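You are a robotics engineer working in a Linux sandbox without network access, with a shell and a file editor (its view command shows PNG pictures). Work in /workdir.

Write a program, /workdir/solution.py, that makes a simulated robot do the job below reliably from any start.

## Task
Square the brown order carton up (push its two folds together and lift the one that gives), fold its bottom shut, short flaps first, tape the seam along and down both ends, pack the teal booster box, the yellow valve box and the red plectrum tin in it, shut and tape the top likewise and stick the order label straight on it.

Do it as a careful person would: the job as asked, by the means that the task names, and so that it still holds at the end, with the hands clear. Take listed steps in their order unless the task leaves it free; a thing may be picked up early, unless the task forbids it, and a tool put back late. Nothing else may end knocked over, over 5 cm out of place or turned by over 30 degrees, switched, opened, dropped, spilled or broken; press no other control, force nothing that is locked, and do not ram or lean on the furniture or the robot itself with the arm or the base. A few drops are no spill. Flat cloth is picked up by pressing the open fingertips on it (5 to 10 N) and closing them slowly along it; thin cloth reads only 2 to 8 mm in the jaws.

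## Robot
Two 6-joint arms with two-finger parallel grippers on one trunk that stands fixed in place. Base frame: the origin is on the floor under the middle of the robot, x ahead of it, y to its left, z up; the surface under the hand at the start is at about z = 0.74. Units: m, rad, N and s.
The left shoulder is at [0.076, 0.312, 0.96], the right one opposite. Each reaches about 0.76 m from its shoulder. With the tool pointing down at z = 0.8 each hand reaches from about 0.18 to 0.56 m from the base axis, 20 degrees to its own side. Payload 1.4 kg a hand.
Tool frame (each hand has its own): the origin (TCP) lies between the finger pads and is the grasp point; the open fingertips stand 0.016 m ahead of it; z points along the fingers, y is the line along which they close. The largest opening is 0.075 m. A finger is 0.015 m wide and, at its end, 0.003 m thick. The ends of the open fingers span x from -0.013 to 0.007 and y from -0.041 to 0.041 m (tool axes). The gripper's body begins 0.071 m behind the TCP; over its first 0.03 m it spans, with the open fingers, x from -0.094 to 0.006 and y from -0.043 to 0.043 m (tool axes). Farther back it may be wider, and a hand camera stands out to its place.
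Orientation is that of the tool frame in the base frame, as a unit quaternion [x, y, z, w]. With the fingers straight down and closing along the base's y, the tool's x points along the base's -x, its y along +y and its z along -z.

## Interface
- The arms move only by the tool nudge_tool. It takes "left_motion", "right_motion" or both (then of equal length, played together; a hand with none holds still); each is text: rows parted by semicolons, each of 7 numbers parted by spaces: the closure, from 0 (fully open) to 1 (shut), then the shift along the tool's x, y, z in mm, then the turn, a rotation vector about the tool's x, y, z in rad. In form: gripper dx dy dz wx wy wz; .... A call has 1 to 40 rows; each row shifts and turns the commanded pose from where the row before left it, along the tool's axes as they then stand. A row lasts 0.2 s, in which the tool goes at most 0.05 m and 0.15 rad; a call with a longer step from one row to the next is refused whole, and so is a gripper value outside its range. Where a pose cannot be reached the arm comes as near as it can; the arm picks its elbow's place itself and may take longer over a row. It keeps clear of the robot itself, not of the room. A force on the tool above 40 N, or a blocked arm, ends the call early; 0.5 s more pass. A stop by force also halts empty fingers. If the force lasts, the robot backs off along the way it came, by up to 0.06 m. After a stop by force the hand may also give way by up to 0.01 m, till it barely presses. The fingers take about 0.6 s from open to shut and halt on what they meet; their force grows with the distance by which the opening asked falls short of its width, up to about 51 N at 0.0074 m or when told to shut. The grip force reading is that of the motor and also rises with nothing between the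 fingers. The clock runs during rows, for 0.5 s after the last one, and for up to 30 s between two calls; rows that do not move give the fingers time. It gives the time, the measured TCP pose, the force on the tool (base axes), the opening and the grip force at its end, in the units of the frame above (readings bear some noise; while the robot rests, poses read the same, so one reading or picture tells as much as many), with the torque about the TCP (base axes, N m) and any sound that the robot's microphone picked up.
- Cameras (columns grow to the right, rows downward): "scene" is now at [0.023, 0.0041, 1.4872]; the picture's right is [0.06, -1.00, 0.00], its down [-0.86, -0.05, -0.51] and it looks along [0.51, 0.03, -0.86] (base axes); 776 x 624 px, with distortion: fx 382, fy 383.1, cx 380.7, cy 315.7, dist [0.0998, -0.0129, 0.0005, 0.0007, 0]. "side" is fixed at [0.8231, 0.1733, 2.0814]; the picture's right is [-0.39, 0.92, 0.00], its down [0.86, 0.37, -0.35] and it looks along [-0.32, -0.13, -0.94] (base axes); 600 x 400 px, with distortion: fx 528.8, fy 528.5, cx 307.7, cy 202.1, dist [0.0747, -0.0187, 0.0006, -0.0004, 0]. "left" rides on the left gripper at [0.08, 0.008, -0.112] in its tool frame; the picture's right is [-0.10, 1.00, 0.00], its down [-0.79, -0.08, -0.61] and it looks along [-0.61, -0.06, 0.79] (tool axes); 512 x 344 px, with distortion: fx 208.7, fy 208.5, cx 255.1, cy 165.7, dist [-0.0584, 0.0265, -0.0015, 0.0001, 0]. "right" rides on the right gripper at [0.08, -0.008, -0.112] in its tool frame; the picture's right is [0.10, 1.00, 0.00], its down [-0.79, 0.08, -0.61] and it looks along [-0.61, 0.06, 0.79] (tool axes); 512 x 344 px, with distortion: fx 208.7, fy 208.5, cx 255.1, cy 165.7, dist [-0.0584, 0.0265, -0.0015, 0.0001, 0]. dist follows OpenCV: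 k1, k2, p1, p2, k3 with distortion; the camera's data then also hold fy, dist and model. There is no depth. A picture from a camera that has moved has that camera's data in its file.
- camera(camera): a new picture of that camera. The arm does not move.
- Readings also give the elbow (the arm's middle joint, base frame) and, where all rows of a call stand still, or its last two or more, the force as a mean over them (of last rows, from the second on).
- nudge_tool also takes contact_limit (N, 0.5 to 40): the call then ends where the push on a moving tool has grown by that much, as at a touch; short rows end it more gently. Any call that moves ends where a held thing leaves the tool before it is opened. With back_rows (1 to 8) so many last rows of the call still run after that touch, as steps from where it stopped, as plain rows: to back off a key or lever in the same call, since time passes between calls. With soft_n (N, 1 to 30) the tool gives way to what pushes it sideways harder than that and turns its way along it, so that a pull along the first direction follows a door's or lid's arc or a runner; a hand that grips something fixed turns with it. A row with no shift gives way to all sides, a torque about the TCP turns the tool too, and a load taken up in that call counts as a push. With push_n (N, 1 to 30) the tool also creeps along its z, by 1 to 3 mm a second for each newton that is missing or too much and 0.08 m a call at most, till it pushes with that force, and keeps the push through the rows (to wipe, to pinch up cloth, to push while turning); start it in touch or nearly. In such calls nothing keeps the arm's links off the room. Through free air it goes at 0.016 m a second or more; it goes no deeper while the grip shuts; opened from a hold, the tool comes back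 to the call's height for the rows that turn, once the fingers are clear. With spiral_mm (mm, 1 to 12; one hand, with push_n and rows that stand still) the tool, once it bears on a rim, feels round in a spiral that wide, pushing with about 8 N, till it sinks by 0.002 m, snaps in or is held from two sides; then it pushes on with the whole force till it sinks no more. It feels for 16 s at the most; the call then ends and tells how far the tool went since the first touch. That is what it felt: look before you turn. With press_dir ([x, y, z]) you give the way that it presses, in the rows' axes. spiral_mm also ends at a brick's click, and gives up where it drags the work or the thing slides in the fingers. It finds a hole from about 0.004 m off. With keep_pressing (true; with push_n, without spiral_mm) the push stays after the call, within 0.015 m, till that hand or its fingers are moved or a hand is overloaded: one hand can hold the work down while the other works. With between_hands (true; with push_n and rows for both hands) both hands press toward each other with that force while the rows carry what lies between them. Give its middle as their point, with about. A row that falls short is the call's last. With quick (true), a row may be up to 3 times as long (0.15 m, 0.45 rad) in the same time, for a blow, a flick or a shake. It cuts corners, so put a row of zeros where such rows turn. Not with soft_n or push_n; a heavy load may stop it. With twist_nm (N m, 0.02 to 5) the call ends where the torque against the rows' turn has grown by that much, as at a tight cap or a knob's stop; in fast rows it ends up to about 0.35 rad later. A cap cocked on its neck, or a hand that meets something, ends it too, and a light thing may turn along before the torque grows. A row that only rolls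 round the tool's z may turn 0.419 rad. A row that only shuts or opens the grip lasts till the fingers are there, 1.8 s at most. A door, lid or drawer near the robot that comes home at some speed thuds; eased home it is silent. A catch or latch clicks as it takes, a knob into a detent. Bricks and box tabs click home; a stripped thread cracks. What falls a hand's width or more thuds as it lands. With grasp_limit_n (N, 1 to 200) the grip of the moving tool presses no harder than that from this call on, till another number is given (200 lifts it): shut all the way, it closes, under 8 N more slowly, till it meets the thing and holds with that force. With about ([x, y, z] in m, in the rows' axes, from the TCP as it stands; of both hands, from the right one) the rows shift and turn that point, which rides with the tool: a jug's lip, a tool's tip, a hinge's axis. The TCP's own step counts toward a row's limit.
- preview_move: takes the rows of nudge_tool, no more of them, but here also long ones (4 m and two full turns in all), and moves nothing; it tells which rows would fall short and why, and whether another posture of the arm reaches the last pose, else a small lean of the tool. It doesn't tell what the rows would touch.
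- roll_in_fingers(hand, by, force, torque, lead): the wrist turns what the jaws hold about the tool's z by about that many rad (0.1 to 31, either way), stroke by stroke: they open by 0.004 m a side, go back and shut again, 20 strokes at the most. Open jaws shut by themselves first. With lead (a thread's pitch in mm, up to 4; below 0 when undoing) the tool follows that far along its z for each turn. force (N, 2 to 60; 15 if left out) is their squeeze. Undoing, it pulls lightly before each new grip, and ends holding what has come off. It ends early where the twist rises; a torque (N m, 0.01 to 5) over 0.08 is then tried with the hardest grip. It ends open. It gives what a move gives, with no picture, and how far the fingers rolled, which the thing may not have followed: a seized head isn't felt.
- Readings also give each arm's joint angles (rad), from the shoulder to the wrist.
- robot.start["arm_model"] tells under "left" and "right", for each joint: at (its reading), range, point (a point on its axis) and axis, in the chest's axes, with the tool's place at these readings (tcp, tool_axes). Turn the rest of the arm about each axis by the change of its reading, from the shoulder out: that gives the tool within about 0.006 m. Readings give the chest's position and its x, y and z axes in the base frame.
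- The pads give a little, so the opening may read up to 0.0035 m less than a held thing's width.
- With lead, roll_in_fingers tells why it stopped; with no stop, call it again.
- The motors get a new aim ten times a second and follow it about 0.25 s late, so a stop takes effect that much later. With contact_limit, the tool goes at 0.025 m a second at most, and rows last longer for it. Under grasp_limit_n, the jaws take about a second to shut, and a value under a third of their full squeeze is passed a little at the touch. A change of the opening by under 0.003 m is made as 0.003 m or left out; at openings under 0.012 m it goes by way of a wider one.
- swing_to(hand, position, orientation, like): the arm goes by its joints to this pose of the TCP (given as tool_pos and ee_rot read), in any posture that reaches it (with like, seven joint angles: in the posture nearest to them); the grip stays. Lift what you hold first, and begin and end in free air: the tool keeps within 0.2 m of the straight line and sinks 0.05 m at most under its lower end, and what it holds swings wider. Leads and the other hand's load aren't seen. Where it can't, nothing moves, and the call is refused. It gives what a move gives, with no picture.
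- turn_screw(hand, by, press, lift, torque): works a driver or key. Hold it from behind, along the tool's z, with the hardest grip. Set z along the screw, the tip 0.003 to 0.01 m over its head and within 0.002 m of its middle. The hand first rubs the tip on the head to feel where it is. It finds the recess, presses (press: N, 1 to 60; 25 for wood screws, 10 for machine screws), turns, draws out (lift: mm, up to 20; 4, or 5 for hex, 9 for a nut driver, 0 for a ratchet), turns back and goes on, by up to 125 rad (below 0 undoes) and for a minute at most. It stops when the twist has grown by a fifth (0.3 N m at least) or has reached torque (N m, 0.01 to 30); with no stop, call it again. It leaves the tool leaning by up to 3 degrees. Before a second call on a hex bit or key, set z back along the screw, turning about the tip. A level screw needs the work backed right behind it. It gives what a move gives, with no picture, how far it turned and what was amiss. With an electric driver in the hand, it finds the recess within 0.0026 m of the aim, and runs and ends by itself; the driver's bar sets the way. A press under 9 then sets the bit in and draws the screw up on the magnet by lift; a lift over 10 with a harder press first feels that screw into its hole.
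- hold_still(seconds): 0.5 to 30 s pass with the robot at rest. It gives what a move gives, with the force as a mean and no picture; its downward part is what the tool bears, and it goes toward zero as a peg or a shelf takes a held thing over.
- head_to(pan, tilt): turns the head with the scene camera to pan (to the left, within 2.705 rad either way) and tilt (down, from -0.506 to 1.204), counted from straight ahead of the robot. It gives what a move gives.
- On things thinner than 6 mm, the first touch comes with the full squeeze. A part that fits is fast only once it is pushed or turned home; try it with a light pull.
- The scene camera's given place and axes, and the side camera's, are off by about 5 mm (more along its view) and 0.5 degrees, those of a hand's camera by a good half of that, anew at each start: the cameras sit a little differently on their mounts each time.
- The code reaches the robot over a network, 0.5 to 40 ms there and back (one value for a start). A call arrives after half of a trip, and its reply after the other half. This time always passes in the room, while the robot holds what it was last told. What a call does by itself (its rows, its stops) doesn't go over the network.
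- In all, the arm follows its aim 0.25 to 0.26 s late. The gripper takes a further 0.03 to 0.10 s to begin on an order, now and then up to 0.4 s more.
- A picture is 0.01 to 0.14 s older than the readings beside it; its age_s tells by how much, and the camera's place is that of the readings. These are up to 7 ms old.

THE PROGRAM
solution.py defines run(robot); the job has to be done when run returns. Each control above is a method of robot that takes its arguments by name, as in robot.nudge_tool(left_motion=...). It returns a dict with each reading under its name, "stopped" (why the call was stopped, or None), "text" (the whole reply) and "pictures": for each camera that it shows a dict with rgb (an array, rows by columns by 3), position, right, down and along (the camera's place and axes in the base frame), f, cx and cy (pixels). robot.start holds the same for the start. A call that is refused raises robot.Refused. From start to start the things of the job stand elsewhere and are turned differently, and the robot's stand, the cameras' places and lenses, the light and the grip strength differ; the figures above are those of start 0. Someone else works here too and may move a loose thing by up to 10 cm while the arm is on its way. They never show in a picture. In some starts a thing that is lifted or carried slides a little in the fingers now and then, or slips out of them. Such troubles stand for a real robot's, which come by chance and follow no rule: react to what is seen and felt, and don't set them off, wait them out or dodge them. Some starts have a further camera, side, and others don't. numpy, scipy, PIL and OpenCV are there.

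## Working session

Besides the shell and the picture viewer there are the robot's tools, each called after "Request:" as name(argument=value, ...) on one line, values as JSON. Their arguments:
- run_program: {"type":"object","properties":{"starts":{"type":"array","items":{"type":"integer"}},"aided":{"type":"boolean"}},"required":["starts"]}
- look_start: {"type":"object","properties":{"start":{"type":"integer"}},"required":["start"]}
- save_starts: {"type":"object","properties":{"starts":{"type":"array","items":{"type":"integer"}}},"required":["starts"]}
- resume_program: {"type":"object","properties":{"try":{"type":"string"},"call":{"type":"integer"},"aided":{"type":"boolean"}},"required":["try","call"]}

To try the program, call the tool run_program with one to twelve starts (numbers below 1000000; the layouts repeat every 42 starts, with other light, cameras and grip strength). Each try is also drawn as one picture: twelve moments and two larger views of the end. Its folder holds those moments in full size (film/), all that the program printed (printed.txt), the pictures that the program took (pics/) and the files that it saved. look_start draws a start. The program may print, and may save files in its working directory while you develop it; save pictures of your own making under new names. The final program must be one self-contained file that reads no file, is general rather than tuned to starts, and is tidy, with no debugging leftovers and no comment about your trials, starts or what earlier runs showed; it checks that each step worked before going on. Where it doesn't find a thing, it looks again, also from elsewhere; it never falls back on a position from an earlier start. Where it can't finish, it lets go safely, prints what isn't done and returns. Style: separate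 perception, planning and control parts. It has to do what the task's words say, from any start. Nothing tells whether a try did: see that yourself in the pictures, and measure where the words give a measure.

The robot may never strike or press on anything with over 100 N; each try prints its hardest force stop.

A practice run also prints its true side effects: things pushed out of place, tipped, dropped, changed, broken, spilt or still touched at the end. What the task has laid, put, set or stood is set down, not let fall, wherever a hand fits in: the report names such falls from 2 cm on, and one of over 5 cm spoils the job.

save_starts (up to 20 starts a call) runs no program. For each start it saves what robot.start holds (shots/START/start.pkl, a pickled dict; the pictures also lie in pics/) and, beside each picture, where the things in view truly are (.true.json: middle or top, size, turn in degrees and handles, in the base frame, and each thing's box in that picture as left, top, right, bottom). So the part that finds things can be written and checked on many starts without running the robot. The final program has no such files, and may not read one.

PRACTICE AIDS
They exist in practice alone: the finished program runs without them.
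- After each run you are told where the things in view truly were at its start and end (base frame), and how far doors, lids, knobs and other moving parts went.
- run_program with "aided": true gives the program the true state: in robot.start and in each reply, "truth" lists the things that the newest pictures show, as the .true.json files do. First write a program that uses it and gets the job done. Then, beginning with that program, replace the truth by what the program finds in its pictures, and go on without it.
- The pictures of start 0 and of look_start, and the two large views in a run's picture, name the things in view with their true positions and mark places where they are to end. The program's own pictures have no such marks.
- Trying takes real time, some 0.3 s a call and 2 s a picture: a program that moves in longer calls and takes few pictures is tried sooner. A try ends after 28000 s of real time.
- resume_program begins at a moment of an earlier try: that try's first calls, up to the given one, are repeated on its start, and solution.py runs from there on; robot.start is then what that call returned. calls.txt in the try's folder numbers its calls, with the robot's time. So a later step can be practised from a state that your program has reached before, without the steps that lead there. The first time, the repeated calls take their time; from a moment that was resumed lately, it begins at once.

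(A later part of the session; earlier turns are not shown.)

```bash
cd /workdir; cat dev/vision.py
```

```text
# ======================================================================================
# Perception: fitting shapes to pictures
# ======================================================================================
class Shape:
    """Edges (pairs of points) and the parallelograms (a corner and two sides) that may hide them."""

    def __init__(self, lines=(), faces=()):
        self.lines, self.faces = np.reshape(lines, (-1, 2, 3)), np.reshape(faces, (-1, 3, 3))

    def __add__(self, other):
        return Shape(np.vstack([self.lines, other.lines]), np.vstack([self.faces, other.faces]))

    def placed(self, T):
        faces = self.faces @ T[:3, :3].T
        faces[:, 0] += T[:3, 3]
        return Shape(at(T, self.lines), faces)

    def hides(self, points, eye):
        corner, u, v = self.faces.transpose(1, 0, 2)
        normal, rays = np.cross(u, v), eye - points
        with np.errstate(divide='ignore', invalid='ignore'):
            part = ((corner * normal).sum(1) - points @ normal.T) / (rays @ normal.T)
            hits = points[:, None] + part[..., None] * rays[:, None] - corner
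            a, b = ((hits * np.cross(p, q)).sum(2) / (normal * normal).sum(1) for p, q in ((v, normal), (normal, u)))
            return ((part * np.linalg.norm(rays, axis=1)[:, None] > 0.006) & (abs(a - 0.5) < 0.5) & (abs(b - 0.5) < 0.5)).any(1)

    def surface(self, spacing):
        def parts(side):
            n = max(1, round(np.linalg.norm(side) / spacing))
            return (np.arange(n) + 0.5) / n

        return np.array([corner + a * u + b * v for corner, u, v in self.faces for a in parts(u) for b in parts(v)])


def loop(points):
    return np.stack([points, np.roll(points, -1, axis=0)], 1)


def panel(corner, u, v):
    return Shape(loop(np.array([corner, corner + u, corner + u + v, corner + v])), [corner, u, v])


def block(size):
    low, sides = -np.asarray(size) / 2, np.diag(size)
    rolled = [np.roll(sides, k, axis=0) for k in range(3)]
    return Shape([[low + i * v + j * w, low + i * v + j * w + u] for u, v, w in rolled for i in (0, 1) for j in (0, 1)],
                 [[low + i * u, v, w] for u, v, w in rolled for i in (0, 1)])


def ring(middle, radius, count=24):
    return middle + radius * np.array([heading(deg) for deg in np.arange(count) * 360 / count])


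class Picture:
    """A camera's picture and the geometry that it was taken with."""

    def __init__(self, shot, mount=np.eye(4)):
        self.rgb = np.asarray(shot['rgb'], np.float32)
        self.camera = pose(shot['position'], np.column_stack([shot['right'], shot['down'], shot['along']])) @ mount
        self.focal = np.array([shot['f'], shot.get('fy', shot['f'])])
        self.centre = np.array([shot['cx'], shot['cy']])
        self.dist = np.array(shot.get('dist', np.zeros(5)), float)
        self.sharp, self.soft = self._channels(0.6) * np.float32([1, 2.5, 1.5]), self._channels(1.2)

    def _channels(self, blur):
        """Lightness, red over green, and green over blue, all as logarithms: shadows change only the first."""
        red, green, blue = np.log(cv2.GaussianBlur(self.rgb, (0, 0), blur) + 8).transpose(2, 0, 1)
        return np.dstack([(red + green + blue) / 3, red - green, green - blue])

    def project(self, points):
        local = at(inv(self.camera), points)
        depth = np.maximum(local[..., 2], 1e-3)
        x, y = np.clip(local[..., 0] / depth, -2, 2), np.clip(local[..., 1] / depth, -2, 2)
        k1, k2, p1, p2, k3 = self.dist
        r2 = x * x + y * y
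        gain = 1 + r2 * (k1 + r2 * (k2 + r2 * k3))
        bent = np.stack([x * gain + 2 * p1 * x * y + p2 * (r2 + 2 * x * x), y * gain + p1 * (r2 + 2 * y * y) + 2 * p2 * x * y], -1)
        return bent * self.focal + self.centre

    @staticmethod
    def read(image, pixels):
        rows = np.float32(pixels).reshape(-1, pixels.shape[-2], 2)
        values = cv2.remap(image, rows, None, cv2.INTER_LINEAR, borderMode=cv2.BORDER_REPLICATE)
        return values.reshape(pixels.shape[:-1] + image.shape[2:])

    def sample(self, image, points):
        return self.read(image, self.project(points))

    def spots(self, shape):
        """Places every few pixels along the visible edges: the number of each one's edge, and how far along that it is."""
        ends = self.project(shape.lines)
        counts = np.clip(np.round(np.linalg.norm(ends[:, 1] - ends[:, 0], axis=1) / 4), 1, 150).astype(int)
        index, part = np.repeat(np.arange(len(counts)), counts), np.concatenate([(np.arange(n) + 0.5) / n for n in counts])
        points = along_lines(shape, index, part)
        inside = (abs(2 * self.project(points) - self.rgb.shape[1::-1]) < np.subtract(self.rgb.shape[1::-1], 6)).all(1)
        seen = inside & ~shape.hides(points, self.camera[:3, 3])
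        return index[seen], part[seen]

    def edges_across(self, shape, index, part, offsets, likeness=None):
        """For each such place its pixel and normal, and how clear an edge the picture has at each offset from it.
        With a likeness, only edges count at which that changes too."""
        pixels = self.project(along_lines(shape, index, part))
        along = self.project(along_lines(shape, index, part + 0.01)) - pixels
        along /= np.linalg.norm(along, axis=1, keepdims=True) + 1e-9
        normal = along[:, ::-1] * (1, -1)

        def across(image, shift):
            strip = pixels[:, None] + (offsets[:, None] + shift) * normal[:, None]
            return sum(self.read(image, strip + k * along[:, None]) for k in (-2.5, -1.25, 0, 1.25, 2.5)) / 5

        before, after = across(self.sharp, -1), across(self.sharp, 1)
        step = np.linalg.norm(after - before, axis=2)
        plain = step * (np.exp(before[..., 0]) + np.exp(after[..., 0]))
        peak = (plain > np.roll(plain, 1, axis=1)) & (plain >= np.roll(plain, -1, axis=1))
        peak[:, [0, -1]] = False
        border = 1 if likeness is None else abs(across(likeness, 2) - across(likeness, -2)) / 2
        return pixels, normal, peak * border * step ** 2 / (step ** 2 + 0.07 ** 2)

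    def support(self, shape):
        """For each place on the visible edges, from 0 to 1, how well the picture bears it out."""
        index, part = self.spots(shape)
        if not len(index):
            return np.zeros(0)
        offsets = np.arange(-2.5, 2.6, FINE)
        return (self.edges_across(shape, index, part, offsets)[2] * np.exp(-offsets ** 2 / 3)).max(1)

    def fit(self, shape_of, start, spread, windows=(3, 2, 1.2, 0.8), likeness=None):
        """The numbers, about so far from the given ones, for which the shape's edges lie on the picture's."""
        start, spread = np.array(start, float), np.array(spread, float)
        change = np.zeros(len(start))
        for window in windows:
            shape, offsets = shape_of(*start + change * spread), np.arange(-3.5 * window, 3.5 * window, FINE)
            index, part = self.spots(shape)
            check(len(index) > 8, 'the thing is out of view')
            pixels, normal, clear = self.edges_across(shape, index, part, offsets, likeness)
            moved = [along_lines(shape_of(*start + (change + d) * spread), index, part) for d in 0.01 * np.eye(len(start))]
            slope = ((self.project(np.array(moved)) - pixels) * normal).sum(2).T / 0.01
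            more = np.zeros(len(start))
            for _ in range(12):
                pull = clear * np.exp(-0.5 * ((offsets - (slope @ more)[:, None]) / window) ** 2)
                weight = 1 / (pull.sum(1) + 0.15) / (2 * window) ** 2
                more = np.linalg.solve((slope.T * weight * pull.sum(1)) @ slope + np.eye(len(start)),
                                       slope.T @ (weight * (pull @ offsets)) - change)
            change += more
        return start + change * spread

    def search(self, patches, level, xs, ys, yaws):
        """The place and turn at which the points of each patch best lie on their colour, and the mean likeness there."""
        def best(xs, ys, yaws):
            places = np.array([(x, y, level) for x in xs for y in ys])
            scores = np.array([sum(self.sample(likeness, places[:, None] + points @ turn(Z, deg).T).mean(1)
                                   for likeness, points in patches) for deg in yaws]) / len(patches)
            row, column = np.unravel_index(scores.argmax(), scores.shape)
            return (*places[column, :2], yaws[row]), scores.max()

        grids = [np.arange(*grid) for grid in (xs, ys, yaws)]
        for shrink in (1, 3):
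            found, _ = best(*grids)
            grids = [value + np.arange(-4, 5) * grid[2] / (3 * shrink) for value, grid in zip(found, (xs, ys, yaws))]
        return best(*grids)


FINE = 0.25                                                  # pixels between samples across an edge


def along_lines(shape, index, part):
    lines = shape.lines[index]
    return lines[:, 0] + part[:, None] * (lines[:, 1] - lines[:, 0])


def level_grid(xs, ys, level):
    return np.stack(np.meshgrid(xs, ys, [level], indexing='ij'), -1)[:, :, 0]


def above(values, limit, softness):
    """From -1 well below the limit to 1 well above it."""
    return np.clip((values - limit) / softness, -1, 1)


# ======================================================================================
# Perception: the shapes and colours of the things
# ======================================================================================
PLATE = panel(np.array([-0.079, -0.432, 0.86]), 0.241 * X, 0.864 * Y)


def small_pose(x, y, z, *spin):
    return pose([x, y, z], Rotation.from_rotvec(np.radians(spin)).as_matrix())


def find_mount(picture):
    """How the head camera really sits, from the outline of the plate that the robot's arms stand on."""
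    def plate(*error):
        return PLATE.placed(picture.camera @ inv(small_pose(*error)) @ inv(picture.camera))

    middle = level_grid(np.arange(0.02, 0.13, 0.01), np.arange(-0.15, 0.15, 0.01), 0.86).reshape(-1, 3)
    grey = np.median(picture.sample(picture.soft, middle), axis=0)[1:]
    slope = np.linalg.norm(np.dstack(np.gradient(picture.soft, axis=(0, 1))), axis=2)
    _, regions = cv2.connectedComponents(np.uint8((slope < 0.04) & (np.linalg.norm(picture.soft[..., 1:] - grey, axis=2) < 0.17)))
    own = np.median(picture.sample(np.float32(regions), middle))
    likeness = 2 * cv2.morphologyEx(cv2.dilate(np.float32(regions == own), np.ones((3, 3))), cv2.MORPH_CLOSE, np.ones((5, 5))) - 1
    return small_pose(*picture.fit(plate, np.zeros(6), (0.005, 0.005, 0.01, 0.5, 0.5, 0.5), (8, 5, 3, 2, 1.2, 0.8, 0.6), likeness))


def tube_shape(angle, upper=(0, 0, 0, 0), lower=True):
    """The carton standing round its middle. The upper flaps' angles: left and right end, left and right flank."""
    across = WIDTH / 2 * heading(angle)
    inner = np.array([-LENGTH / 2 * X + across, -LENGTH / 2 * X - across, LENGTH / 2 * X - across, LENGTH / 2 * X + across])
    shape = Shape()
    for (start, end), folded, long in zip(loop(inner), np.take(upper, (0, 3, 1, 2)), (0, 1, 0, 1)):
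        along = unit(end - start)
        out, half = np.cross(along, Z), (HEIGHT + 0.001) / 2 - BOARD * (1 - long)
        start, side = start + BOARD * out, end - start
        wall = panel(start - half * Z, side, 2 * half * Z)
        up = cos(folded) * Z - sin(folded) * out
        hinge = start + half * Z + BOARD / 2 * (np.cross(along, up) - out) + SLOT * along
        flap = panel(hinge, side - 2 * SLOT * along, (FLAP + 0.0015 * long) * up)
        foot = panel(start - half * Z + SLOT * along, side - 2 * SLOT * along, -(FLAP + 0.0015 * long) * Z)
        shape += Shape(flap.lines[int(folded < 25):], flap.faces) + Shape(wall.lines[[3] if lower else [0, 3]], wall.faces)
        shape += Shape(foot.lines[1:], foot.faces) if lower else Shape()
    return shape


SLOT = 0.002


def lying_tube(x, y, yaw, angle):
    middle = BOARD * Z + WIDTH / 2 * (cos(angle) * X + sin(angle) * Z)
    return tube_shape(angle).placed(flat_pose(x, y, yaw) @ pose(middle, turn(X, 90)))


def standing_carton(level, flaps, x, y, yaw, angle=90):
    return tube_shape(angle, flaps, level == BOTTOM_UP).placed(flat_pose(x, y, yaw, TABLE + level - (HEIGHT + 0.001) / 2))


def card_likeness(picture):
    """Card is a little redder than the table's wood, in light and shade alike. Tape and deep shadow tell nothing."""
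    light, red, yellow = picture.soft.transpose(2, 0, 1)
    table = picture.sample(picture.soft, level_grid(np.arange(0.38, 0.8, 0.01), np.arange(-0.5, 0.3, 0.01), TABLE)).reshape(-1, 3)
    table = table[table[:, 2] > 0.7 * np.median(table[:, 2])]
    tint = red - 0.5 * yellow - np.percentile(table[:, 1] - 0.5 * table[:, 2], 30)
    likeness = np.minimum(above(tint, 0.03, 0.02), above(yellow, 0.55 * np.median(table[:, 2]), 0.04))
    likeness[(red > np.median(table[:, 1]) + 0.25) | (light < np.median(table[:, 0]) - 1.5)] = 0
    return likeness


def find_tube(picture, angles, yaws):
    """The carton flat or lying as a tube: x, y, yaw and the angle that it is opened to, and how well that fits."""
    likeness, found = card_likeness(picture), []
    for angle in angles:
        patch = (likeness, lying_tube(0, 0, 0, angle).surface(0.035))
        start, _ = picture.search([patch], 0, (0.28, 0.66, 0.015), (-0.25, 0.26, 0.015), yaws)
        numbers = picture.fit(lying_tube, (*start, angle), (0.01, 0.01, 4, 10 if angle > 5 else 0.5))
        found.append((numbers, picture.support(lying_tube(*numbers))))
    return max(found, key=lambda pair: (pair[1] - 0.4).sum())


def find_carton(picture, level, flaps, yaws):
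    """The standing carton: x, y, yaw and shear, its upper flaps' angles, and how well that fits."""
    likeness, flaps = card_likeness(picture), np.array(flaps, float)
    patch = (likeness, standing_carton(level, flaps, 0, 0, 0).surface(0.035))
    numbers = (*picture.search([patch], 0, (0.26, 0.62, 0.015), (-0.25, 0.26, 0.015), yaws)[0], 90)
    for _ in range(2):
        numbers = picture.fit(functools.partial(standing_carton, level, flaps), (*numbers[:3], 90), (0.01, 0.01, 4, 2))
        for k in (3, 2, 1, 0):
            def score(angle):
                support = picture.support(standing_carton(level, np.where(np.arange(4) == k, angle, flaps), *numbers))
                return (support - 0.4).sum() - 3 * (abs(angle - flaps[k]) > 12)

            flaps[k] = max(np.arange(-9, 110 if k < 2 else 91, 3), key=score)
    return numbers, flaps, picture.support(standing_carton(level, flaps, *numbers))


def find_table_edge(picture):
    """How far ahead the table begins: the farthest strong step from dark to light that runs all along."""
    xs = np.arange(0.14, 0.42, 0.002)
    light = np.log(picture.sample(picture.rgb, level_grid(xs, np.arange(-0.45, 0.25, 0.004), TABLE))[..., 0] + 10)
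    steps = np.median(light[6:] - light[:-6], axis=1)
    strong = np.flatnonzero(steps > 0.5 * steps.max())
    return xs[3 + strong[-1]] - 0.004


def find_clutter(picture, edge):
    """Points round whatever stands on the table and is less brown than it."""
    xs, ys = np.arange(edge + 0.015, 0.75, 0.004), np.arange(-0.33, 0.40, 0.004)
    colours = cv2.blur(picture.sample(picture.rgb, level_grid(xs, ys, TABLE)), (3, 3))
    blueness = (colours[..., 2] + 3) / (colours[..., 0] + 3)
    other = (blueness > 1.45 * np.percentile(blueness, 30)).astype(np.uint8)
    other = cv2.morphologyEx(other, cv2.MORPH_OPEN, np.ones((3, 3), np.uint8))
    rows, columns = np.nonzero(other - cv2.erode(other, np.ones((3, 3), np.uint8)))
    return np.column_stack([xs[rows], ys[columns]])
```

```bash
cd /workdir; cat dev/plan.py dev/moves.py
```

```text
# ======================================================================================
# Planning: where the work is done
# ======================================================================================
GUN_OUTLINE = np.array([[x, y, 0] for x in np.arange(-0.06, 0.09, 0.02) for y in (-0.012, 0.012)]
                       + [ROLL + ROLL_RADIUS * heading(deg) for deg in range(0, 360, 20)]
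                       + [[x, -0.046, 0] for x in np.arange(0.12, 0.25, 0.02)] + [[0.23, 0.0, 0], [0.2, 0.01, 0]])
FEEDER_OUTLINE = np.array([[x, y, 0] for x in np.linspace(-0.057, 0.085, 8) for y in np.linspace(-0.06, 0.06, 7)])
SWEEP = np.hypot(END, FLANK)


class Room:
    """The free part of the table: how far ahead it begins, and points round what stands on it."""

    def __init__(self, edge, clutter):
        self.edge, self.clutter = edge, clutter

    def plus(self, points):
        return Room(self.edge, np.vstack([self.clutter, points[:, :2]]))

    def gap(self, frame, low=(0, 0), high=(0, 0)):
        """From a rectangle in this frame to the nearest thing; below zero where they overlap."""
        local = (self.clutter - frame[:2, 3]) @ frame[:2, :2]
        beyond = np.maximum(np.subtract(low, local), local - high)
        return (np.linalg.norm(np.maximum(beyond, 0), axis=1) + np.minimum(beyond.max(axis=1), 0)).min()

    def gap_to(self, points):
        return np.linalg.norm(self.clutter[:, None] - points[:, :2], axis=2).min()


def lack(*margins, wanted=0.025):
    """The cost of margins that are smaller than wanted."""
    return sum(max(0.0, 1 - margin / wanted) ** 2 for margin in margins)


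def plan_work_spot(room):
    """Where the standing carton can be turned round, and taped by the right hand from its far end to its near one."""
    def cost(C):
        x, y = C[:2, 3]
        return (lack(room.gap(C) - SWEEP, room.gap(C, (END, -0.03), (END + 0.06, 0.03)), x - END - room.edge)
                + ((x - 0.43) / 0.06) ** 2 + ((y + 0.02) / 0.15) ** 2)

    return min((flat_pose(x, y, np.interp(x, (0.395, 0.415), (-40, -30)))
                for x in np.arange(0.395, 0.486, 0.005) for y in np.arange(-0.12, 0.081, 0.005)), key=cost)


def plan_blank_spot(room, blank):
    """Where the flat carton has room for a hand at either fold, and both are within easy reach."""
    def cost(C):
        x, y = C[:2, 3]
        on_the_way = room.gap(blend(blank, C, 0.5), (-LENGTH / 2, -0.125), (LENGTH / 2 + WIDTH, 0.125))
        return (lack(room.gap(C, (-0.125, -0.125), (0.27, 0.125)), room.gap(C, (0.26, -0.05), (0.31, 0.05)),
                     x - 0.07 - room.edge, wanted=0.02) + lack(on_the_way, wanted=0.01)
                + ((x - 0.43) / 0.06) ** 2 + ((y - 0.06) / 0.2) ** 2 + ((yaw_of(C) + 90) / 15) ** 2)

    options = [flat_pose(x, y, deg) for x in np.arange(0.37, 0.491, 0.01) for y in np.arange(-0.12, 0.141, 0.01)
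               for deg in range(-110, -69, 5)]
    best = min(options, key=cost)
    return blank if cost(blank) < cost(best) + 0.5 else best


def plan_parking(room, home, spot):
    """Where the gun lies crosswise, so that the right hand can take it either way round, clear of the carton."""
    def cost(G):
        outline = at(G, GUN_OUTLINE)
        margin = min(solve('right', shifted(G @ grip, up * Z))[1] for grip in (CARRY, TAPING) for up in (0, 0.08))
        from_carton = np.linalg.norm(outline[:, :2] - spot[:2, 3], axis=1).min() - SWEEP - 0.03
        return (lack(room.gap_to(outline), from_carton, at(G, ROLL)[0] - ROLL_RADIUS - room.edge) + 2 * lack(margin, wanted=0.2)
                + (np.linalg.norm(at(G, ROLL) - at(home, ROLL)) / 0.1) ** 2)

    return min((pose(at(home, ROLL) + (dx, dy, 0) - turn(Z, deg) @ ROLL, turn(Z, deg)) for deg in range(40, 91, 5)
                for dx in np.arange(-0.12, 0.061, 0.02) for dy in np.arange(-0.06, 0.061, 0.02)), key=cost)


def gun_grip(along, tilt, way):
    """The tool's pose in the gun's frame, holding its handle."""
    return pose([along, 0, 0], axes([sin(tilt), 0, -cos(tilt)], y=way * Y))


CARRY, TAPING = gun_grip(0.03, 10, 1), gun_grip(0.035, 15, -1)


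def plan_shift(room, C, spot):
    """How far the tube is to be slid to the right, so that it can lean over to the left and is then near the work spot."""
    for shift in np.arange(0, 0.1, 0.01):
        moved = C @ pose(shift * X)
        if room.gap(moved, (-0.165, -0.125), (-0.11, 0.125)) > 0 and moved[1, 3] < spot[1, 3] + 0.09:
            break
    return shift


def plan_crosswise(room, spot):
    """Where the right hand can stand the carton up, with a short flap towards either hand."""
    def cost(C):
        tool = standing_up(C, shifted(C, 0.01 * X), 1, 0)
        margin = min(solve('right', shifted(tool, up * Z))[1] for up in (0, 0.055))
        front = at(C, corners((-END, -FLANK, 0), (END, FLANK, 0)))[:, 0].min()
        return (lack(room.gap(C, (-END, -FLANK), (END, FLANK)), front + 0.015 - room.edge, wanted=0.03) + 2 * lack(margin, wanted=0.2)
                + (np.linalg.norm(C[:2, 3] - spot[:2, 3] + (0.02, 0)) / 0.08) ** 2 + ((yaw_of(C) + 90) / 25) ** 2)

    return min((flat_pose(x, y, deg) for x in np.arange(0.37, 0.471, 0.01) for y in np.arange(-0.1, 0.081, 0.01)
                for deg in (-105, -100, -95, -90)), key=cost)


# ======================================================================================
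# Planning: how the hands are held
# ======================================================================================
def resting(hand):
    """Drawn back to the side, out of the head camera's view of the table."""
    out = heading(-40 * side(hand))
    return pose(shoulder(hand) + 0.22 * out + 0.06 * Z, pointing(out, 70))


def leaning(towards, lean):
    """The tool pointing down with its tip swung this way, along which the jaws close."""
    return axes(sin(lean) * towards - cos(lean) * Z, x=np.cross(towards, Z))


def direction(C, local):
    return C[:3, :3] @ np.asarray(local, float)


class Drag:
    """Slides the carton over the table under two fingertips."""

    def __init__(self, start, end, spots):
        self.start, self.end, self.spots = start, end, spots
        line = unit(direction(blend(start, end, 0.5), (spots['right'] - spots['left']) * (1, 1, 0)))
        self.R = {h: eased(h, [at(start, p), at(end, p) + 0.04 * Z, at(start, p) + 0.04 * Z], leaning(line, -20 * side(h)))
                  for h, p in spots.items()}

    def goals(self, done, press=0.0, pull=0.0, up=0.0):
        before, now, after = (blend(self.start, self.end, done + d) for d in (-0.01, 0, 0.01))
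        ways = {h: at(after, p) - at(before, p) for h, p in self.spots.items()}
        longest = max(map(np.linalg.norm, ways.values()))
        return {h: touch(at(now, p) + up * Z, self.R[h], pull * ways[h] / longest - press * Z) for h, p in self.spots.items()}


class Squaring:
    """Raises the flat carton to a tube: the left tip stands against the left fold, the right hand takes the other.
    The carton only gives if the line of the push runs close by both folds, which depends on how the fingers lean."""
    WAYS = ((27, 12, 22), (23, 9, 27), (33, 15, 29))                # left and right lean, N
    RAISE = ((50, 12), (65, 10), (80, 8))                           # degrees, N
    FLAT = 18                                                       # degrees, up to which it counts as flat
    STOP = NAIL - 0.003 * Y

    def __init__(self, C, way):
        self.C, self.along, self.way = C, C[:3, 0], way
        self.left = eased('left', [self.left_fold() + up * Z for up in (0, 0.025)], leaning(self.along, way[0]))
        self.start = ((2, 8), (12, 15), (12, way[2]))
        self.give = ((25, way[2] - 2), (35, way[2] - 6))

    @staticmethod
    def opening(angle):
        return float(np.interp(angle, (35, 80), (JAWS, 0.05)))

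    def pad(self, angle):
        return NAIL - self.opening(angle) / 2 * Y - 0.004 * Z

    def right(self, angle):
        lean = np.interp(angle, (2, 12, 35, 65), (20, self.way[1], 16, 30))
        return eased('right', [self.corner(a) + 0.03 * Z for a in (0, angle)], leaning(self.along, -lean))

    def left_fold(self):
        return at(self.C, (-LENGTH / 2, 0, 0))

    def corner(self, angle):
        return at(self.C, (LENGTH / 2 + WIDTH * cos(angle), 0, BOARD + WIDTH * sin(angle)))

    def stop(self, push=0.0, press=0.0, back=0.0, up=0.0):
        return touch(self.left_fold() - back * self.along + up * Z, self.left, push * self.along - press * Z, self.STOP)

    def beside(self, angle, back, up, press=0.0):
        return touch(self.corner(angle) + back * self.along + up * Z, self.right(angle), -press * Z, self.pad(angle))

    def push(self, angle, force, rise):
        line = unit(self.corner(angle) - self.left_fold() - BOARD * Z)
        return {'left': self.stop(force * line @ self.along, 4),
                'right': touch(self.corner(angle) + rise * Z, self.right(angle), -force * line, self.pad(angle))}

    def straddle(self, angle, press=0.0, torque=0.4):
        """The right hand astride the upper right corner, one tip on the top and one on the wall."""
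        up, over = cos(angle) * self.along + sin(angle) * Z, cos(angle) * Z - sin(angle) * self.along
        pitch, outer = max(55, angle / 2), NAIL - self.opening(angle) / 2 * Y
        below = self.opening(angle) * cos(pitch) / sin(angle)
        place = self.corner(angle) - below * up - BOARD * over
        R = eased('right', place, leaning(self.along, pitch - 90), outer, margin=0.15)
        return Goal(pose(place - R @ outer, R), torque / (WIDTH - below / 2) * over - press * Z)


def standing_up(tube, end, done, lift):
    """The right hand's pose while it tips the tube onto its far end, holding the upper flap at the near end."""
    floor = blend(tube, end, done)
    R = floor[:3, :3] @ turn(X, -90 * done)
    middle = floor[:3, 3] + (np.abs(R[2]) @ (END, HEIGHT / 2 + FLAP, FLANK) + lift) * Z
    bent = turn(X, 15 * done - 25)
    grip = pose((0, -HEIGHT / 2, FLANK - BOARD / 2) - 0.052 * bent[:, 1], bent @ axes(cos(58) * Y - sin(58) * X, y=-Z))
    return pose(middle, R) @ grip


ENDS = {'left': -X, 'right': X}
FLANKS = {'left': Y, 'right': -Y}


def on_flap(C, level, out, angle, along, off=0.0):
    """A place on the outer face of the flap on this side, folded in by this angle, and that face's normal."""
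    hinge = at(C, out * (END - BOARD / 2, FLANK - BOARD / 2, 0) + level * Z)
    out = direction(C, out)
    normal = sin(angle) * Z + cos(angle) * out
    return hinge + along * (cos(angle) * Z - sin(angle) * out) + (BOARD / 2 + off) * normal, normal


def press_short_flaps(C, level, angle, force=0.0, off=0.0):
    pitch, along = np.interp(angle, (0, 25, 100, 140), (50, 55, 62, 72)), np.interp(angle, (75, 125), (0.055, 0.045))
    goals = {}
    for hand, out in ENDS.items():
        place, normal = on_flap(C, level, out, angle, along, off)
        goals[hand] = touch(place, eased(hand, place, pointing(-direction(C, out), pitch), margin=0.15), -force * normal)
    return goals


class LongFlap:
    """One hand folds the long flap on its side, the other stands against the opposite side, just above its hinge if
    the flap there is still upright. Each pushes along the line from its wrist to its tip, in which the arm is stiffest."""
    PUSHES = ((8, 5.5), (18, 6.5), (30, 7), (42, 7.5), (55, 8), (70, 8.5), (82, 9), (90, 11))     # degrees, N

    def __init__(self, C, level, hand, other_angle):
        self.C, self.level, self.hand, self.other = C, level, hand, other_hand(hand)
        self.stop = 0.015 if other_angle < 12 else -0.017
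        self.inward = {h: -direction(C, out) for h, out in FLANKS.items()}
        self.play = dict.fromkeys(HANDS, 0.0)

    def _press(self, hand, angle, along, force, off):
        place = on_flap(self.C, self.level, FLANKS[hand], angle, along, off)[0] + self.play[hand] * self.inward[hand]
        normal, facing = (on_flap(self.C, self.level, FLANKS[hand], a, 0)[1] for a in (0.92 * angle, np.clip(angle - 10, 15, 65)))
        R = axes(sin(13) * self.C[:3, 0] - cos(13) * facing, x=-self.C[:3, 0])
        return touch(place, eased(hand, place, R, margin=0.15, axis=R[:, 1]), -force * normal)

    def walls(self, force=0.0, off=0.0, up=-0.02):
        return {h: self._press(h, 0, up, force, off) for h in HANDS}

    def goals(self, angle, force=0.0, off=0.0, shift=0.0):
        flap = self._press(self.hand, angle, np.interp(angle, (0, 30, 90), (0.054, 0.058, 0.052)), force, off)
        return {self.hand: flap.shifted(shift * self.inward[self.hand]),
                self.other: self._press(self.other, 0, self.stop, force * cos(0.92 * angle), off)}


def flap_pinch(C, level):
    """The left hand's grip on the long flap nearest to the right hand."""
    return pose(on_flap(C, level, -Y, 0, 0.052, -BOARD / 2)[0], pointing(C[:3, 0], 45 if level == BOTTOM_UP else 60))


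class Lane:
    """The tape's way over the carton: s runs along the seam towards the robot, z up from the carton's top."""
    WALL, TOP = END + ROLLER_RADIUS, ROLLER_RADIUS                   # of the roller's middle
    FLEX = 0.0011                                                    # m / N that the roller yields unread

    def __init__(self, C, level):
        self.travel, self.across = -C[:3, 0], -C[:3, 1]
        self.top, self.grip = at(C, (level + BOARD / 2) * Z), TAPING
        self.ahead = self.drift = 0.0

    def place(self, s, z, aside=0.0):
        return self.top + s * self.travel + aside * self.across + z * Z

    def gun(self, s, z, lean, forward=0.0, up=0.0, aside=0.0):
        """The roller at this place, the gun standing on it and leaning towards the robot."""
        R = axes(self.across, x=-sin(lean) * self.travel - cos(lean) * Z)
        place = self.place(s + self.ahead, z, aside - self.drift)
        return Goal(pose(place - R @ ROLLER, R) @ self.grip, forward * self.travel + up * Z, at(inv(self.grip), ROLLER))

    def roller(self, tool):
        """Its s, its z, and how far it is to the side."""
        place = at(tool @ inv(self.grip), ROLLER) - self.top
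        return place @ self.travel - self.ahead, place[2], place @ self.across

    def over_both_flaps(self, z, press=0.0, aside=0.0):
        return touch(self.place(0.05, z, aside), pointing(-self.travel, 60), -press * Z)

    def beside_the_tape(self, z, press=0.0):
        R = eased('left', self.place(0, 0, -0.062), pointing(turn(Z, 40) @ self.across, 48), axis=Z)
        return touch(self.place(0, z, -0.062), R, -press * Z)


class Flip:
    """Turns the carton end over end: it is lifted between two fingertips near its lower far end, and swings round."""
    RISE = ((-0.025, 0.082), (-0.005, 0.13), (0.01, 0.16), (0.005, 0.19))      # towards the robot, up
    SINK = ((0.005, 0.172), (0.02, 0.155), (0.04, 0.13), (0.06, 0.105))

    def __init__(self, C):
        self.C, self.R = C, {}
        self.inward = {h: -direction(C, out) for h, out in FLANKS.items()}
        self.play = dict.fromkeys(HANDS, 0.0)
        for hand, inward in self.inward.items():
            places = [self.place(hand, s, z, off) for s, z in self.RISE + self.SINK for off in (0, 0.02)]
            options = [axes(cos(pitch) * turn(Z, -side(hand) * swivel) @ inward - sin(pitch) * Z, x=-C[:3, 0] - 0.4 * Z)
                       for swivel in range(-15, 31, 3) for pitch in range(9, 25, 3)]
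            self.R[hand] = min(options, key=lambda R: np.degrees(np.arccos(R[:, 2] @ inward)) + 150 * max(0, 0.2 - reach(hand, places, R)))

    def place(self, hand, s, z, off):
        return at(self.C, (FLANK + off - self.play[hand]) * FLANKS[hand] + (-s, 0, z))

    def clasp(self, s, z, force=0.0, off=0.0):
        return {h: touch(self.place(h, s, z, off), self.R[h], force * (0.1 * Z + self.inward[h])) for h in HANDS}

    def walls(self, force=0.0, off=0.0):
        return self.clasp(*self.RISE[0], force, off)

    def clear(self, s):
        places = {h: self.place(h, s, 0.2, 0.05) for h in HANDS}
        return {h: touch(p, eased(h, p, self.R[h], margin=0.15, axis=Z)) for h, p in places.items()}


def tilted(along, tilt, lean):
    """The tool pointing down with its x along this line, its tip swung that way by tilt and to the left by lean."""
    return turn(along, lean) @ pointing(along, 90 - tilt)


class Packing:
    """The left hand takes an item across its width and sets it on the carton's floor. The hand is nearly as long as
    the carton, so an item that goes to an end is held off its middle."""
    PLACES = {'teal booster box': (0.0, 0.0, 1, 0),               # the grip along the item and along the carton, row, tilt
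              'yellow valve box': (0.037, -0.005, -1, 0),
              'red plectrum tin': (-0.022, 0.038, -1, 25)}

    def __init__(self, name, item, C, manner=None):
        self.C, self.size = C, item.size
        off_middle, self.s, self.row, tilt = self.PLACES[name]
        self.tilt = next((deg for deg in range(tilt, 45) if solve('left', self._tool(self.s, 1, 0.05, deg))[1] > 0.06), 45)
        height = self.size[2] / 2 + 0.016 - min(0.022, self.size[2] - 0.005)

        def pick(way, tilt, lean):
            along = way * item.pose[:3, 0]
            return pose(item.pose[:3, 3] + off_middle * along + height * Z, tilted(along, self.tilt + tilt, lean))

        def cost(option):
            margin = min(solve('left', shifted(pick(*option), up * Z))[1] for up in (0, 0.06))
            return abs(option[1]) + 1.5 * abs(option[2]) + 500 * max(0, 0.1 - margin)

        way, tilt, _ = self.manner = manner or min(itertools.product((1, -1), range(-30, 31, 3), range(-21, 22, 3)), key=cost)
        self.pick = pick(*self.manner)
        self.held = inv(pick(way, tilt, 0)) @ pose(item.pose[:3, 3], axes(Z, x=way * item.pose[:3, 0]))

    def _tool(self, s, aside, z, tilt):
        lateral = aside * self.row * (WIDTH / 2 - self.size[1] / 2 - 0.016)
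        return pose(at(self.C, (s, lateral, z)), tilted(self.C[:3, 0], tilt, 12 * aside * self.row))

    def _holding(self, s, aside, z):
        """With the item's lowest corner at this height."""
        for tilt in range(self.tilt, 60):
            T = self._tool(s, aside, z, tilt)
            T = shifted(T, (T[2, 3] - at(T @ self.held, corners(-self.size / 2, self.size / 2))[:, 2].min()) * Z)
            if solve('left', T)[1] > 0.05:
                break
        return T

    def way_in(self):
        entry = np.clip(self.s, 0.005, 0.033)
        return [self._holding(*stage) for stage in ((entry, 0, UPRIGHT + FLAP + 0.025), (entry, 0, 0.14), (entry, 0.3, 0.09),
                                                    (self.s, 1, 0.06), (self.s, 1, FLOOR))]

    def raised(self, height):
        """Above the tray."""
        place = self.pick[:3, 3] * (1, 1, 0) + height * Z
        return pose(place, eased('left', place, self.pick[:3, :3], ZERO))


HAND_BALLS = np.array([[x, y, -0.085, 0.026] for x in (-0.07, -0.02) for y in (-0.022, 0.022)]       # middle, radius
                      + [[-0.028, 0, -0.04, 0.026], [-0.008, 0, -0.005, 0.012], [-0.044, 0, -0.125, 0.033],
                         [-0.044, 0, -0.166, 0.04], [0.08, 0, -0.112, 0.02], [0.035, 0, -0.125, 0.012]])


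def gap_to_shut_carton(tool, C):
    local = at(inv(C) @ tool, HAND_BALLS[:, :3])
    beyond = np.maximum(np.abs(local - (0, 0, UPRIGHT / 2)) - (END, FLANK, UPRIGHT / 2 + BOARD), 0)
    return (np.linalg.norm(beyond, axis=1) - HAND_BALLS[:, 3]).min()


class Labelling:
    """The right hand pinches the end of the label that stands out from its feeder, peels it upward and lays it on the
    carton far end first. The left hand presses it on."""
    BITE, FREE = 0.012, 0.1                                          # of the label in the jaws, and ahead of them
    PEEL = ((0.002, 0.015, 30), (0.008, 0.035, 40), (0.018, 0.06, 45), (0.03, 0.09, 45), (0.03, 0.13, 35))
    MIDDLE = np.array([0.0, -0.028, UPRIGHT + BOARD / 2])

    def __init__(self, label, C, roll, swivel):
        self.label, self.C, self.roll, self.swivel = label, C, roll, swivel

    def _grip(self, frame, place, pitch):
        R = turn(Y, pitch - 27) @ turn(Z, self.swivel) @ axes(cos(27) * X - sin(27) * Z, x=self.roll * Y)
        return touch(at(frame, place), frame[:3, :3] @ R).T

    def pinch(self, ahead=0.0, up=0.0, pitch=27):
        return self._grip(self.label, (self.BITE - LABEL[0] / 2 + ahead, 0, up), pitch)

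    def way_to_pinch(self):
        T = self.pinch()
        return [shifted(T, up * Z - back * T[:3, 2]) for back, up in ((0.05, 0.07), (0.04, 0), (0, 0))]

    def lay(self, slope, up=0.0, back=0.0):
        far_end = self.MIDDLE + LABEL[0] / 2 * X
        return self._grip(self.C, far_end + self.FREE * (sin(slope) * Z - cos(slope) * X) + (-back, 0, up), 30)

    def press(self, along, force=0.0, up=0.0, across=0.0):
        R = eased('left', at(self.C, self.MIDDLE + [[-0.05, 0, 0], [0.05, 0, 0.05]]), pointing(direction(self.C, heading(-70)), 38), axis=Z)
        return touch(at(self.C, self.MIDDLE + (along, across, up)), R, -force * Z)

    def cost(self):
        way = self.way_to_pinch()
        margin = min(solve('right', T)[1] for T in way + [self.pinch(*self.PEEL[3]), self.lay(42, 0.02), self.lay(4, back=0.04)])
        gap = min(gap_to_shut_carton(T, self.C) for T in way)
        return 3 * lack(margin, wanted=0.15) + 3 * lack(gap) + (self.swivel / 15) ** 2


def plan_labelling(room, label, C):
    """How to take the label, and where the carton has to stand to be out of that hand's way and within its reach."""
    def cost(spot):
        distance, angle = apart(C, spot)
        gaps = [room.gap(blend(C, spot, f), (-END, -FLANK), (END, FLANK)) for f in (0.5, 1)]
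        front = at(spot, corners((-END, -FLANK, 0), (END, FLANK, 0)))[:, 0].min()
        return lack(*gaps, front + 0.04 - room.edge, wanted=0.02) + 0.3 * (distance > 0) + (distance / 0.12) ** 2 + (angle / 60) ** 2

    spots = [flat_pose(x, y, deg) for x in np.arange(0.34, 0.5, 0.02) for y in np.arange(-0.12, 0.13, 0.02) for deg in range(-40, 31, 10)]
    best, least = None, np.inf
    for price, spot in sorted(((cost(spot), spot) for spot in [C] + spots), key=lambda pair: pair[0]):
        if price >= least:
            break
        for roll, swivel in itertools.product((1, -1), (0, -12, 12, -24, 24)):
            plan = Labelling(label, spot, roll, swivel)
            total = price + plan.cost() if price + (swivel / 15) ** 2 < least else np.inf
            if total < least:
                best, least = plan, total
    return best


def plan_packing_spot(room, C):
    """Near where the carton stands, but so that the left hand can reach straight down into it."""
    def cost(spot):
        margin = solve('left', pose(at(spot, (0, -0.04, 0.05)), tilted(spot[:3, 0], 3, -12)))[1]
        front = at(spot, corners((-END, -FLANK, 0), (END, FLANK, 0)))[:, 0].min()
        return (lack(room.gap(spot, (-END, -FLANK), (END, FLANK)), front + 0.04 - room.edge) + 2 * lack(margin, wanted=0.12)
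                + (apart(C, spot)[0] / 0.12) ** 2 + (apart(C, spot)[1] / 40) ** 2)

    best = min((flat_pose(x, y, deg) for x in np.arange(0.35, 0.49, 0.01) for y in np.arange(-0.08, 0.1, 0.01)
                for deg in range(-50, -9, 10)), key=cost)
    return C if cost(C) < cost(best) + 0.5 else best
```

```bash
cd /workdir; sed -n 1,260p dev/steps.py
```

```text
# ======================================================================================
# Control
# ======================================================================================
class Job:
    """Each step looks, plans, acts and checks its result. One that fails its check is begun anew."""
    TRIES = 3

    def __init__(self, robot):
        self.robot, self.arms = robot, Arms(robot)
        self.eyes = Eyes(robot, self.arms)
        self.room = self.spot = self.crosswise = self.parking = None
        self.carton = self.flaps = self.gun = self.gun_home = self.gun_grip = None
        self.level, self.openings_tried = BOTTOM_UP, 0

    def steps(self):
        def shutting(end):
            return [('folding the short flaps of the ' + end, self.fold_short_flaps),
                    ('folding the long flaps of the ' + end, self.fold_long_flaps), ('taping the ' + end, self.tape)]

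        return [('finding the things', self.survey), ('squaring the carton up', self.square_up),
                ('standing the carton on end', self.stand_up), *shutting('bottom'), ('turning the carton over', self.turn_over),
                *[('packing the ' + name, functools.partial(self.pack, name)) for name in Packing.PLACES], *shutting('top'),
                ('putting the tape gun back', self.put_gun_back), ('sticking the label on', self.stick_label)]

    def attempt(self, step):
        for tries_left in reversed(range(self.TRIES)):
            try:
                return step()
            except Failed as trouble:
                say('RETRY', self.arms.state['t'], trouble)
                self.let_go()
                if not tries_left:
                    raise

    def let_go(self):
        """Lifts both hands clear from wherever they are, and lays the gun down if it is still held."""
        arms = self.arms
        arms.relax()
        if self.gun_grip is not None and arms.width('right') < 0.012:
            self.gun_grip, arms.load['right'] = None, NO_LOAD
        free = HANDS if self.gun_grip is None else ('left',)
        with contextlib.suppress(Failed):
            arms.opening.update({h: min(JAWS, arms.width(h) + 0.015) for h in free})
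            arms.move(rest=3, **{h: arms.pose(h) for h in HANDS})
        for hand in HANDS:
            with contextlib.suppress(Failed):
                T, point = arms.pose(hand), NAIL if hand in free else at(inv(self.gun_grip), ROLLER)
                above = shifted(T, max(0.0, CLEAR - at(T, point)[2]) * Z)
                arms.move(step=0.02, **{hand: pose(above[:3, 3], eased(hand, above[:3, 3], T[:3, :3], ZERO))})
        with contextlib.suppress(Failed):
            self.withdraw(*free)
            if self.gun_grip is not None:
                self.park_gun()

    def withdraw(self, *hands):
        self.arms.relax()
        self.arms.swing(**{h: resting(h) for h in hands or HANDS})
        for hand in hands or HANDS:
            if not near(self.arms.pose(hand), resting(hand), 0.012, 4):
                say('lost aim', hand, apart(self.arms.pose(hand), resting(hand)))
                self.arms.find_aim(hand)

    def approach_carton(self, **goals):
        check(self.arms.swing(**goals), 'the hands cannot get to the carton')
        check(not self.eyes.carton_has_moved(), 'the carton was moved')

    def look_at_carton(self, expected=None):
        self.carton, self.flaps = self.eyes.carton(self.carton if expected is None else expected, self.level)

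    def survey(self):
        self.robot.head_to(pan=0.0, tilt=1.04)
        self.withdraw()
        self.eyes.calibrate()
        self.gun_home = self.gun = self.eyes.gun()
        self.room = self.eyes.room().plus(at(self.eyes.label(), FEEDER_OUTLINE))
        self.carton = self.eyes.blank()
        self.spot = plan_work_spot(self.crowded_room())
        self.crosswise = plan_crosswise(self.crowded_room(), self.spot)
        self.parking = plan_parking(self.room, self.gun_home, self.spot)
        say('spot', self.spot[:2, 3], yaw_of(self.spot), 'crosswise', self.crosswise[:2, 3], yaw_of(self.crosswise))

    def crowded_room(self):
        return self.room.plus(at(self.gun, GUN_OUTLINE))

    # ---------------------------------------------------------------- setting the carton up
    def drag(self, target, spots, pull, press):
        arms, drag = self.arms, Drag(self.carton, target, spots)
        arms.opening.update(left=0, right=0)
        self.approach_carton(**drag.goals(0, up=0.07))
        arms.both([drag.goals(0, up=0.012)], step=0.02)
        arms.both([drag.goals(0, press=2), drag.goals(0, press)], step=0.008)
        arms.both([drag.goals(done, press, pull) for done in np.linspace(0, 1, 7)], step=0.01, rest=1)
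        arms.both([drag.goals(1, press=3), drag.goals(1, up=0.01), drag.goals(1, up=0.07)], step=0.02)
        self.withdraw()

    def straighten_blank(self):
        for _ in range(3):
            target = plan_blank_spot(self.crowded_room(), self.carton)
            if near(self.carton, target, 0.008, 3):
                return
            self.drag(target, {'left': np.array([-0.05, 0, 0.0105]), 'right': np.array([0.19, 0, 0.0135])}, 1.8, 5)
            self.carton, _ = self.eyes.tube(target)

    def push_folds(self, plan, stages, rise):
        """Tells how far apart the two hands end."""
        for angle, force in stages:
            self.arms.opening['right'] = plan.opening(angle)
            self.arms.both([plan.push(angle, force, rise)], step=0.008, rest=1)
            peek(angle)
        return np.linalg.norm(self.arms.tip('right', plan.pad(angle)) - self.arms.tip('left', plan.STOP))

    def raise_tube(self, plan, angle):
        """Pushes the folds together and lifts the right one."""
        arms = self.arms
        arms.opening.update(left=0, right=plan.opening(angle))
        self.approach_carton(left=plan.stop(back=0.014, up=0.09), right=plan.beside(angle, 0.02, 0.09))
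        arms.move(left=plan.stop(back=0.014, up=0.015), right=plan.beside(angle, 0.02, 0.015), step=0.02)
        if angle > plan.FLAT:
            arms.move(left=[plan.stop(press=1, back=0.014), plan.stop(3, 4)], right=plan.beside(angle, 0.02, 0), step=0.008)
            self.push_folds(plan, [(angle, 3)] + [stage for stage in plan.give + plan.RAISE if stage[0] > angle], 0.0)
            return
        arms.move(left=plan.stop(press=1, back=0.014), right=plan.beside(2, 0.02, -0.003, press=2.5), step=0.008, rest=1)
        rise = arms.miss('right', plan.pad(0))[2]
        arms.move(left=plan.stop(3, 4), right=[plan.beside(2, 0.02, rise + 0.002), plan.beside(2, 0, rise)], step=0.008)
        span = self.push_folds(plan, plan.start, rise)
        shrunk = span - self.push_folds(plan, plan.give, rise) if span > 0.33 else 0.0
        say('rise', rise, 'span', span, 'shrunk', shrunk)
        if shrunk < 0.005:
            self.push_folds(plan, plan.start[1::-1], rise)
            arms.move(left=[plan.stop(2, 2), plan.stop(back=0.012, up=0.004)],
                      right=[plan.beside(2, 0.004, rise), plan.beside(2, 0.018, rise + 0.003)], step=0.01)
            raise Failed('the flat carton does not open')
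        self.push_folds(plan, plan.RAISE, rise)

    def square_up(self):
        arms, way = self.arms, Squaring.WAYS[self.openings_tried % len(Squaring.WAYS)]
        self.carton, angle = self.eyes.tube(self.carton)
        if angle <= Squaring.FLAT:
            self.straighten_blank()
        self.openings_tried += 1
        plan = Squaring(self.carton, way)
        self.raise_tube(plan, min(angle, 75))
        arms.move(left=plan.stop(3, 4), right=plan.straddle(90, press=2), step=0.008)
        peek('straddle')
        shift = plan_shift(self.crowded_room(), self.carton, self.spot)
        if shift:
            say('shift', shift)
            arms.move(left=plan.stop(2, up=0.015), step=0.01)
            plan = Squaring(self.carton @ pose(shift * X), way)
            arms.move(left=plan.stop(4, up=0.015), right=plan.straddle(90), step=0.01)
        arms.move(right=plan.straddle(95, press=6), step=0.01)
        arms.move(left=[plan.stop(back=0.02, up=0.025), plan.stop(back=0.14, up=0.2)])
        arms.move(right=[plan.straddle(angle, press=5) for angle in (110, 125, 135)], step=0.01)
        peek('over')
        arms.wait(9)
        arms.move(right=[plan.straddle(angle, torque=0.1).shifted(0.012 * Z) for angle in (125, 110, 95)], step=0.01)
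        arms.shift(right=0.05 * (Z + plan.along), step=0.02)
        self.withdraw()
        self.carton, angle = self.eyes.tube(plan.C)
        check(angle > 78, 'the carton did not stay square')

    def stand_up(self):
        arms = self.arms
        if self.eyes.carton_stands(self.carton):
            return self.look_at_carton(self.crosswise)
        self.carton, _ = self.eyes.tube(self.carton)
        tube, end = self.carton, shifted(self.crosswise, 0.01 * X)
        before = shifted(standing_up(tube, end, 0, 0), -0.012 * Z)
        arms.opening['right'] = JAWS
        self.approach_carton(right=shifted(before, 0.06 * Z - 0.07 * tube[:3, 1]))
        arms.move(right=[shifted(before, -0.06 * tube[:3, 1]), before], step=0.015)
        arms.opening['right'] = 0
        arms.move(right=standing_up(tube, end, 0, 0), step=0.004, rest=2)
        say('width', arms.width('right'))
        check(arms.width('right') > PINCHED, 'the hand missed the flap')
        arms.move(right=[standing_up(tube, end, done, 0.015) for done in np.linspace(0.1, 1, 10)], step=0.025, spin=0.1)
        arms.move(right=standing_up(tube, end, 1, -0.004), step=0.008)
        arms.jaws(right=0.04)
        arms.shift(right=0.055 * Z, step=0.015)
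        self.withdraw('right')
        self.look_at_carton(self.crosswise)

    def turn_carton(self, target, within=0.012):
        """By the flap, with the left hand. What a small move is seen to miss is allowed for in the next."""
        arms, lift, aim = self.arms, 0.003 * Z * (self.level == BOTTOM_UP), target
        self.look_at_carton()
        for _ in range(3):
            if near(self.carton, target, within, 5):
                return
            small = near(self.carton, target, 0.04, 15)
            way = [flap_pinch(blend(self.carton, aim, done), self.level) for done in np.linspace(0, 1, 8)]
            arms.opening['left'] = 0.05
            self.approach_carton(left=shifted(way[0], 0.08 * Z))
            arms.move(left=way[0], step=0.015)
            arms.jaws(left=0, rest=2)
            check(arms.width('left') > PINCHED, 'the hand missed the flap')
            arms.move(left=[shifted(T, lift) for T in way], step=0.02, spin=0.08)
            arms.strive(left=way[-1], rounds=2)
            peek('turned')
            arms.relax()
            arms.jaws(left=0.05)
            arms.shift(left=0.08 * Z)
            self.withdraw('left')
            self.look_at_carton(target)
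            if small and near(self.carton, target, 0.04, 15):
                aim = target @ inv(self.carton) @ aim
        check(near(self.carton, target, 0.04, 12), 'the carton could not be brought to its place')

    # ---------------------------------------------------------------- shutting an end
    def fold_short_flaps(self):
        arms = self.arms
        self.turn_carton(self.crosswise, within=0.025)
        deepest = 140 if self.level == BOTTOM_UP else 120

        def press(angle, force=0.0, off=0.0):
            return press_short_flaps(self.carton, self.level, angle, force, off)

        arms.opening.update(left=0.04, right=0.04)
        clear = {h: goal.shifted(0.05 * Z) for h, goal in press(0, off=0.04).items()}
        self.approach_carton(**clear)
        arms.both([press(0, off=0.03)])
        arms.both([press(0, 3), press(25, 3)], step=0.008)
        arms.both([press(50, 3), press(75, 3), press(100, 5), press(deepest, 6)], step=0.01)
        peek('deep')
        arms.wait(8)
        arms.both([press(90, off=0.005), press(70, off=0.05)], step=0.015)
        arms.move(**clear)
        self.withdraw()
        self.look_at_carton()
        check(min(self.flaps['ends'].values()) > 55, 'a short flap did not stay folded')

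    def fold_long_flaps(self):
        if self.flaps['flanks']['right'] < 15:
            self.turn_carton(self.spot)
        self.arms.opening.update(left=0, right=0)
        for hand in ('right', 'left'):
            self.look_at_carton()
            if self.flaps['flanks'][hand] < 40:
                self.fold_long_flap(hand)
                self.look_at_carton()
                check(self.flaps['flanks'][hand] > 40, 'a long flap did not stay folded')

    def feel_walls(self, plan):
        """The fingertips are not quite where they are read: clasping the carton tells by how much."""
        self.arms.both([plan.walls(off=0.02)], step=0.02)
        self.arms.both([plan.walls(4, off=-0.006)], step=0.008, rest=2)
        for hand in HANDS:
            plan.play[hand] += self.arms.miss(hand) @ plan.inward[hand] + 0.006
        say('play', *plan.play.values())

    def fold_long_flap(self, hand):
        arms, plan = self.arms, LongFlap(self.carton, self.level, hand, self.flaps['flanks'][other_hand(hand)])
        clear = plan.walls(off=0.055, up=0.08)
        self.approach_carton(**clear)
        self.feel_walls(plan)
        arms.both([plan.walls(off=0.014), plan.goals(0, off=0.014), plan.goals(0, 1)], step=0.012)
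        shift = 0.0
        for angle, force in plan.PUSHES:
```

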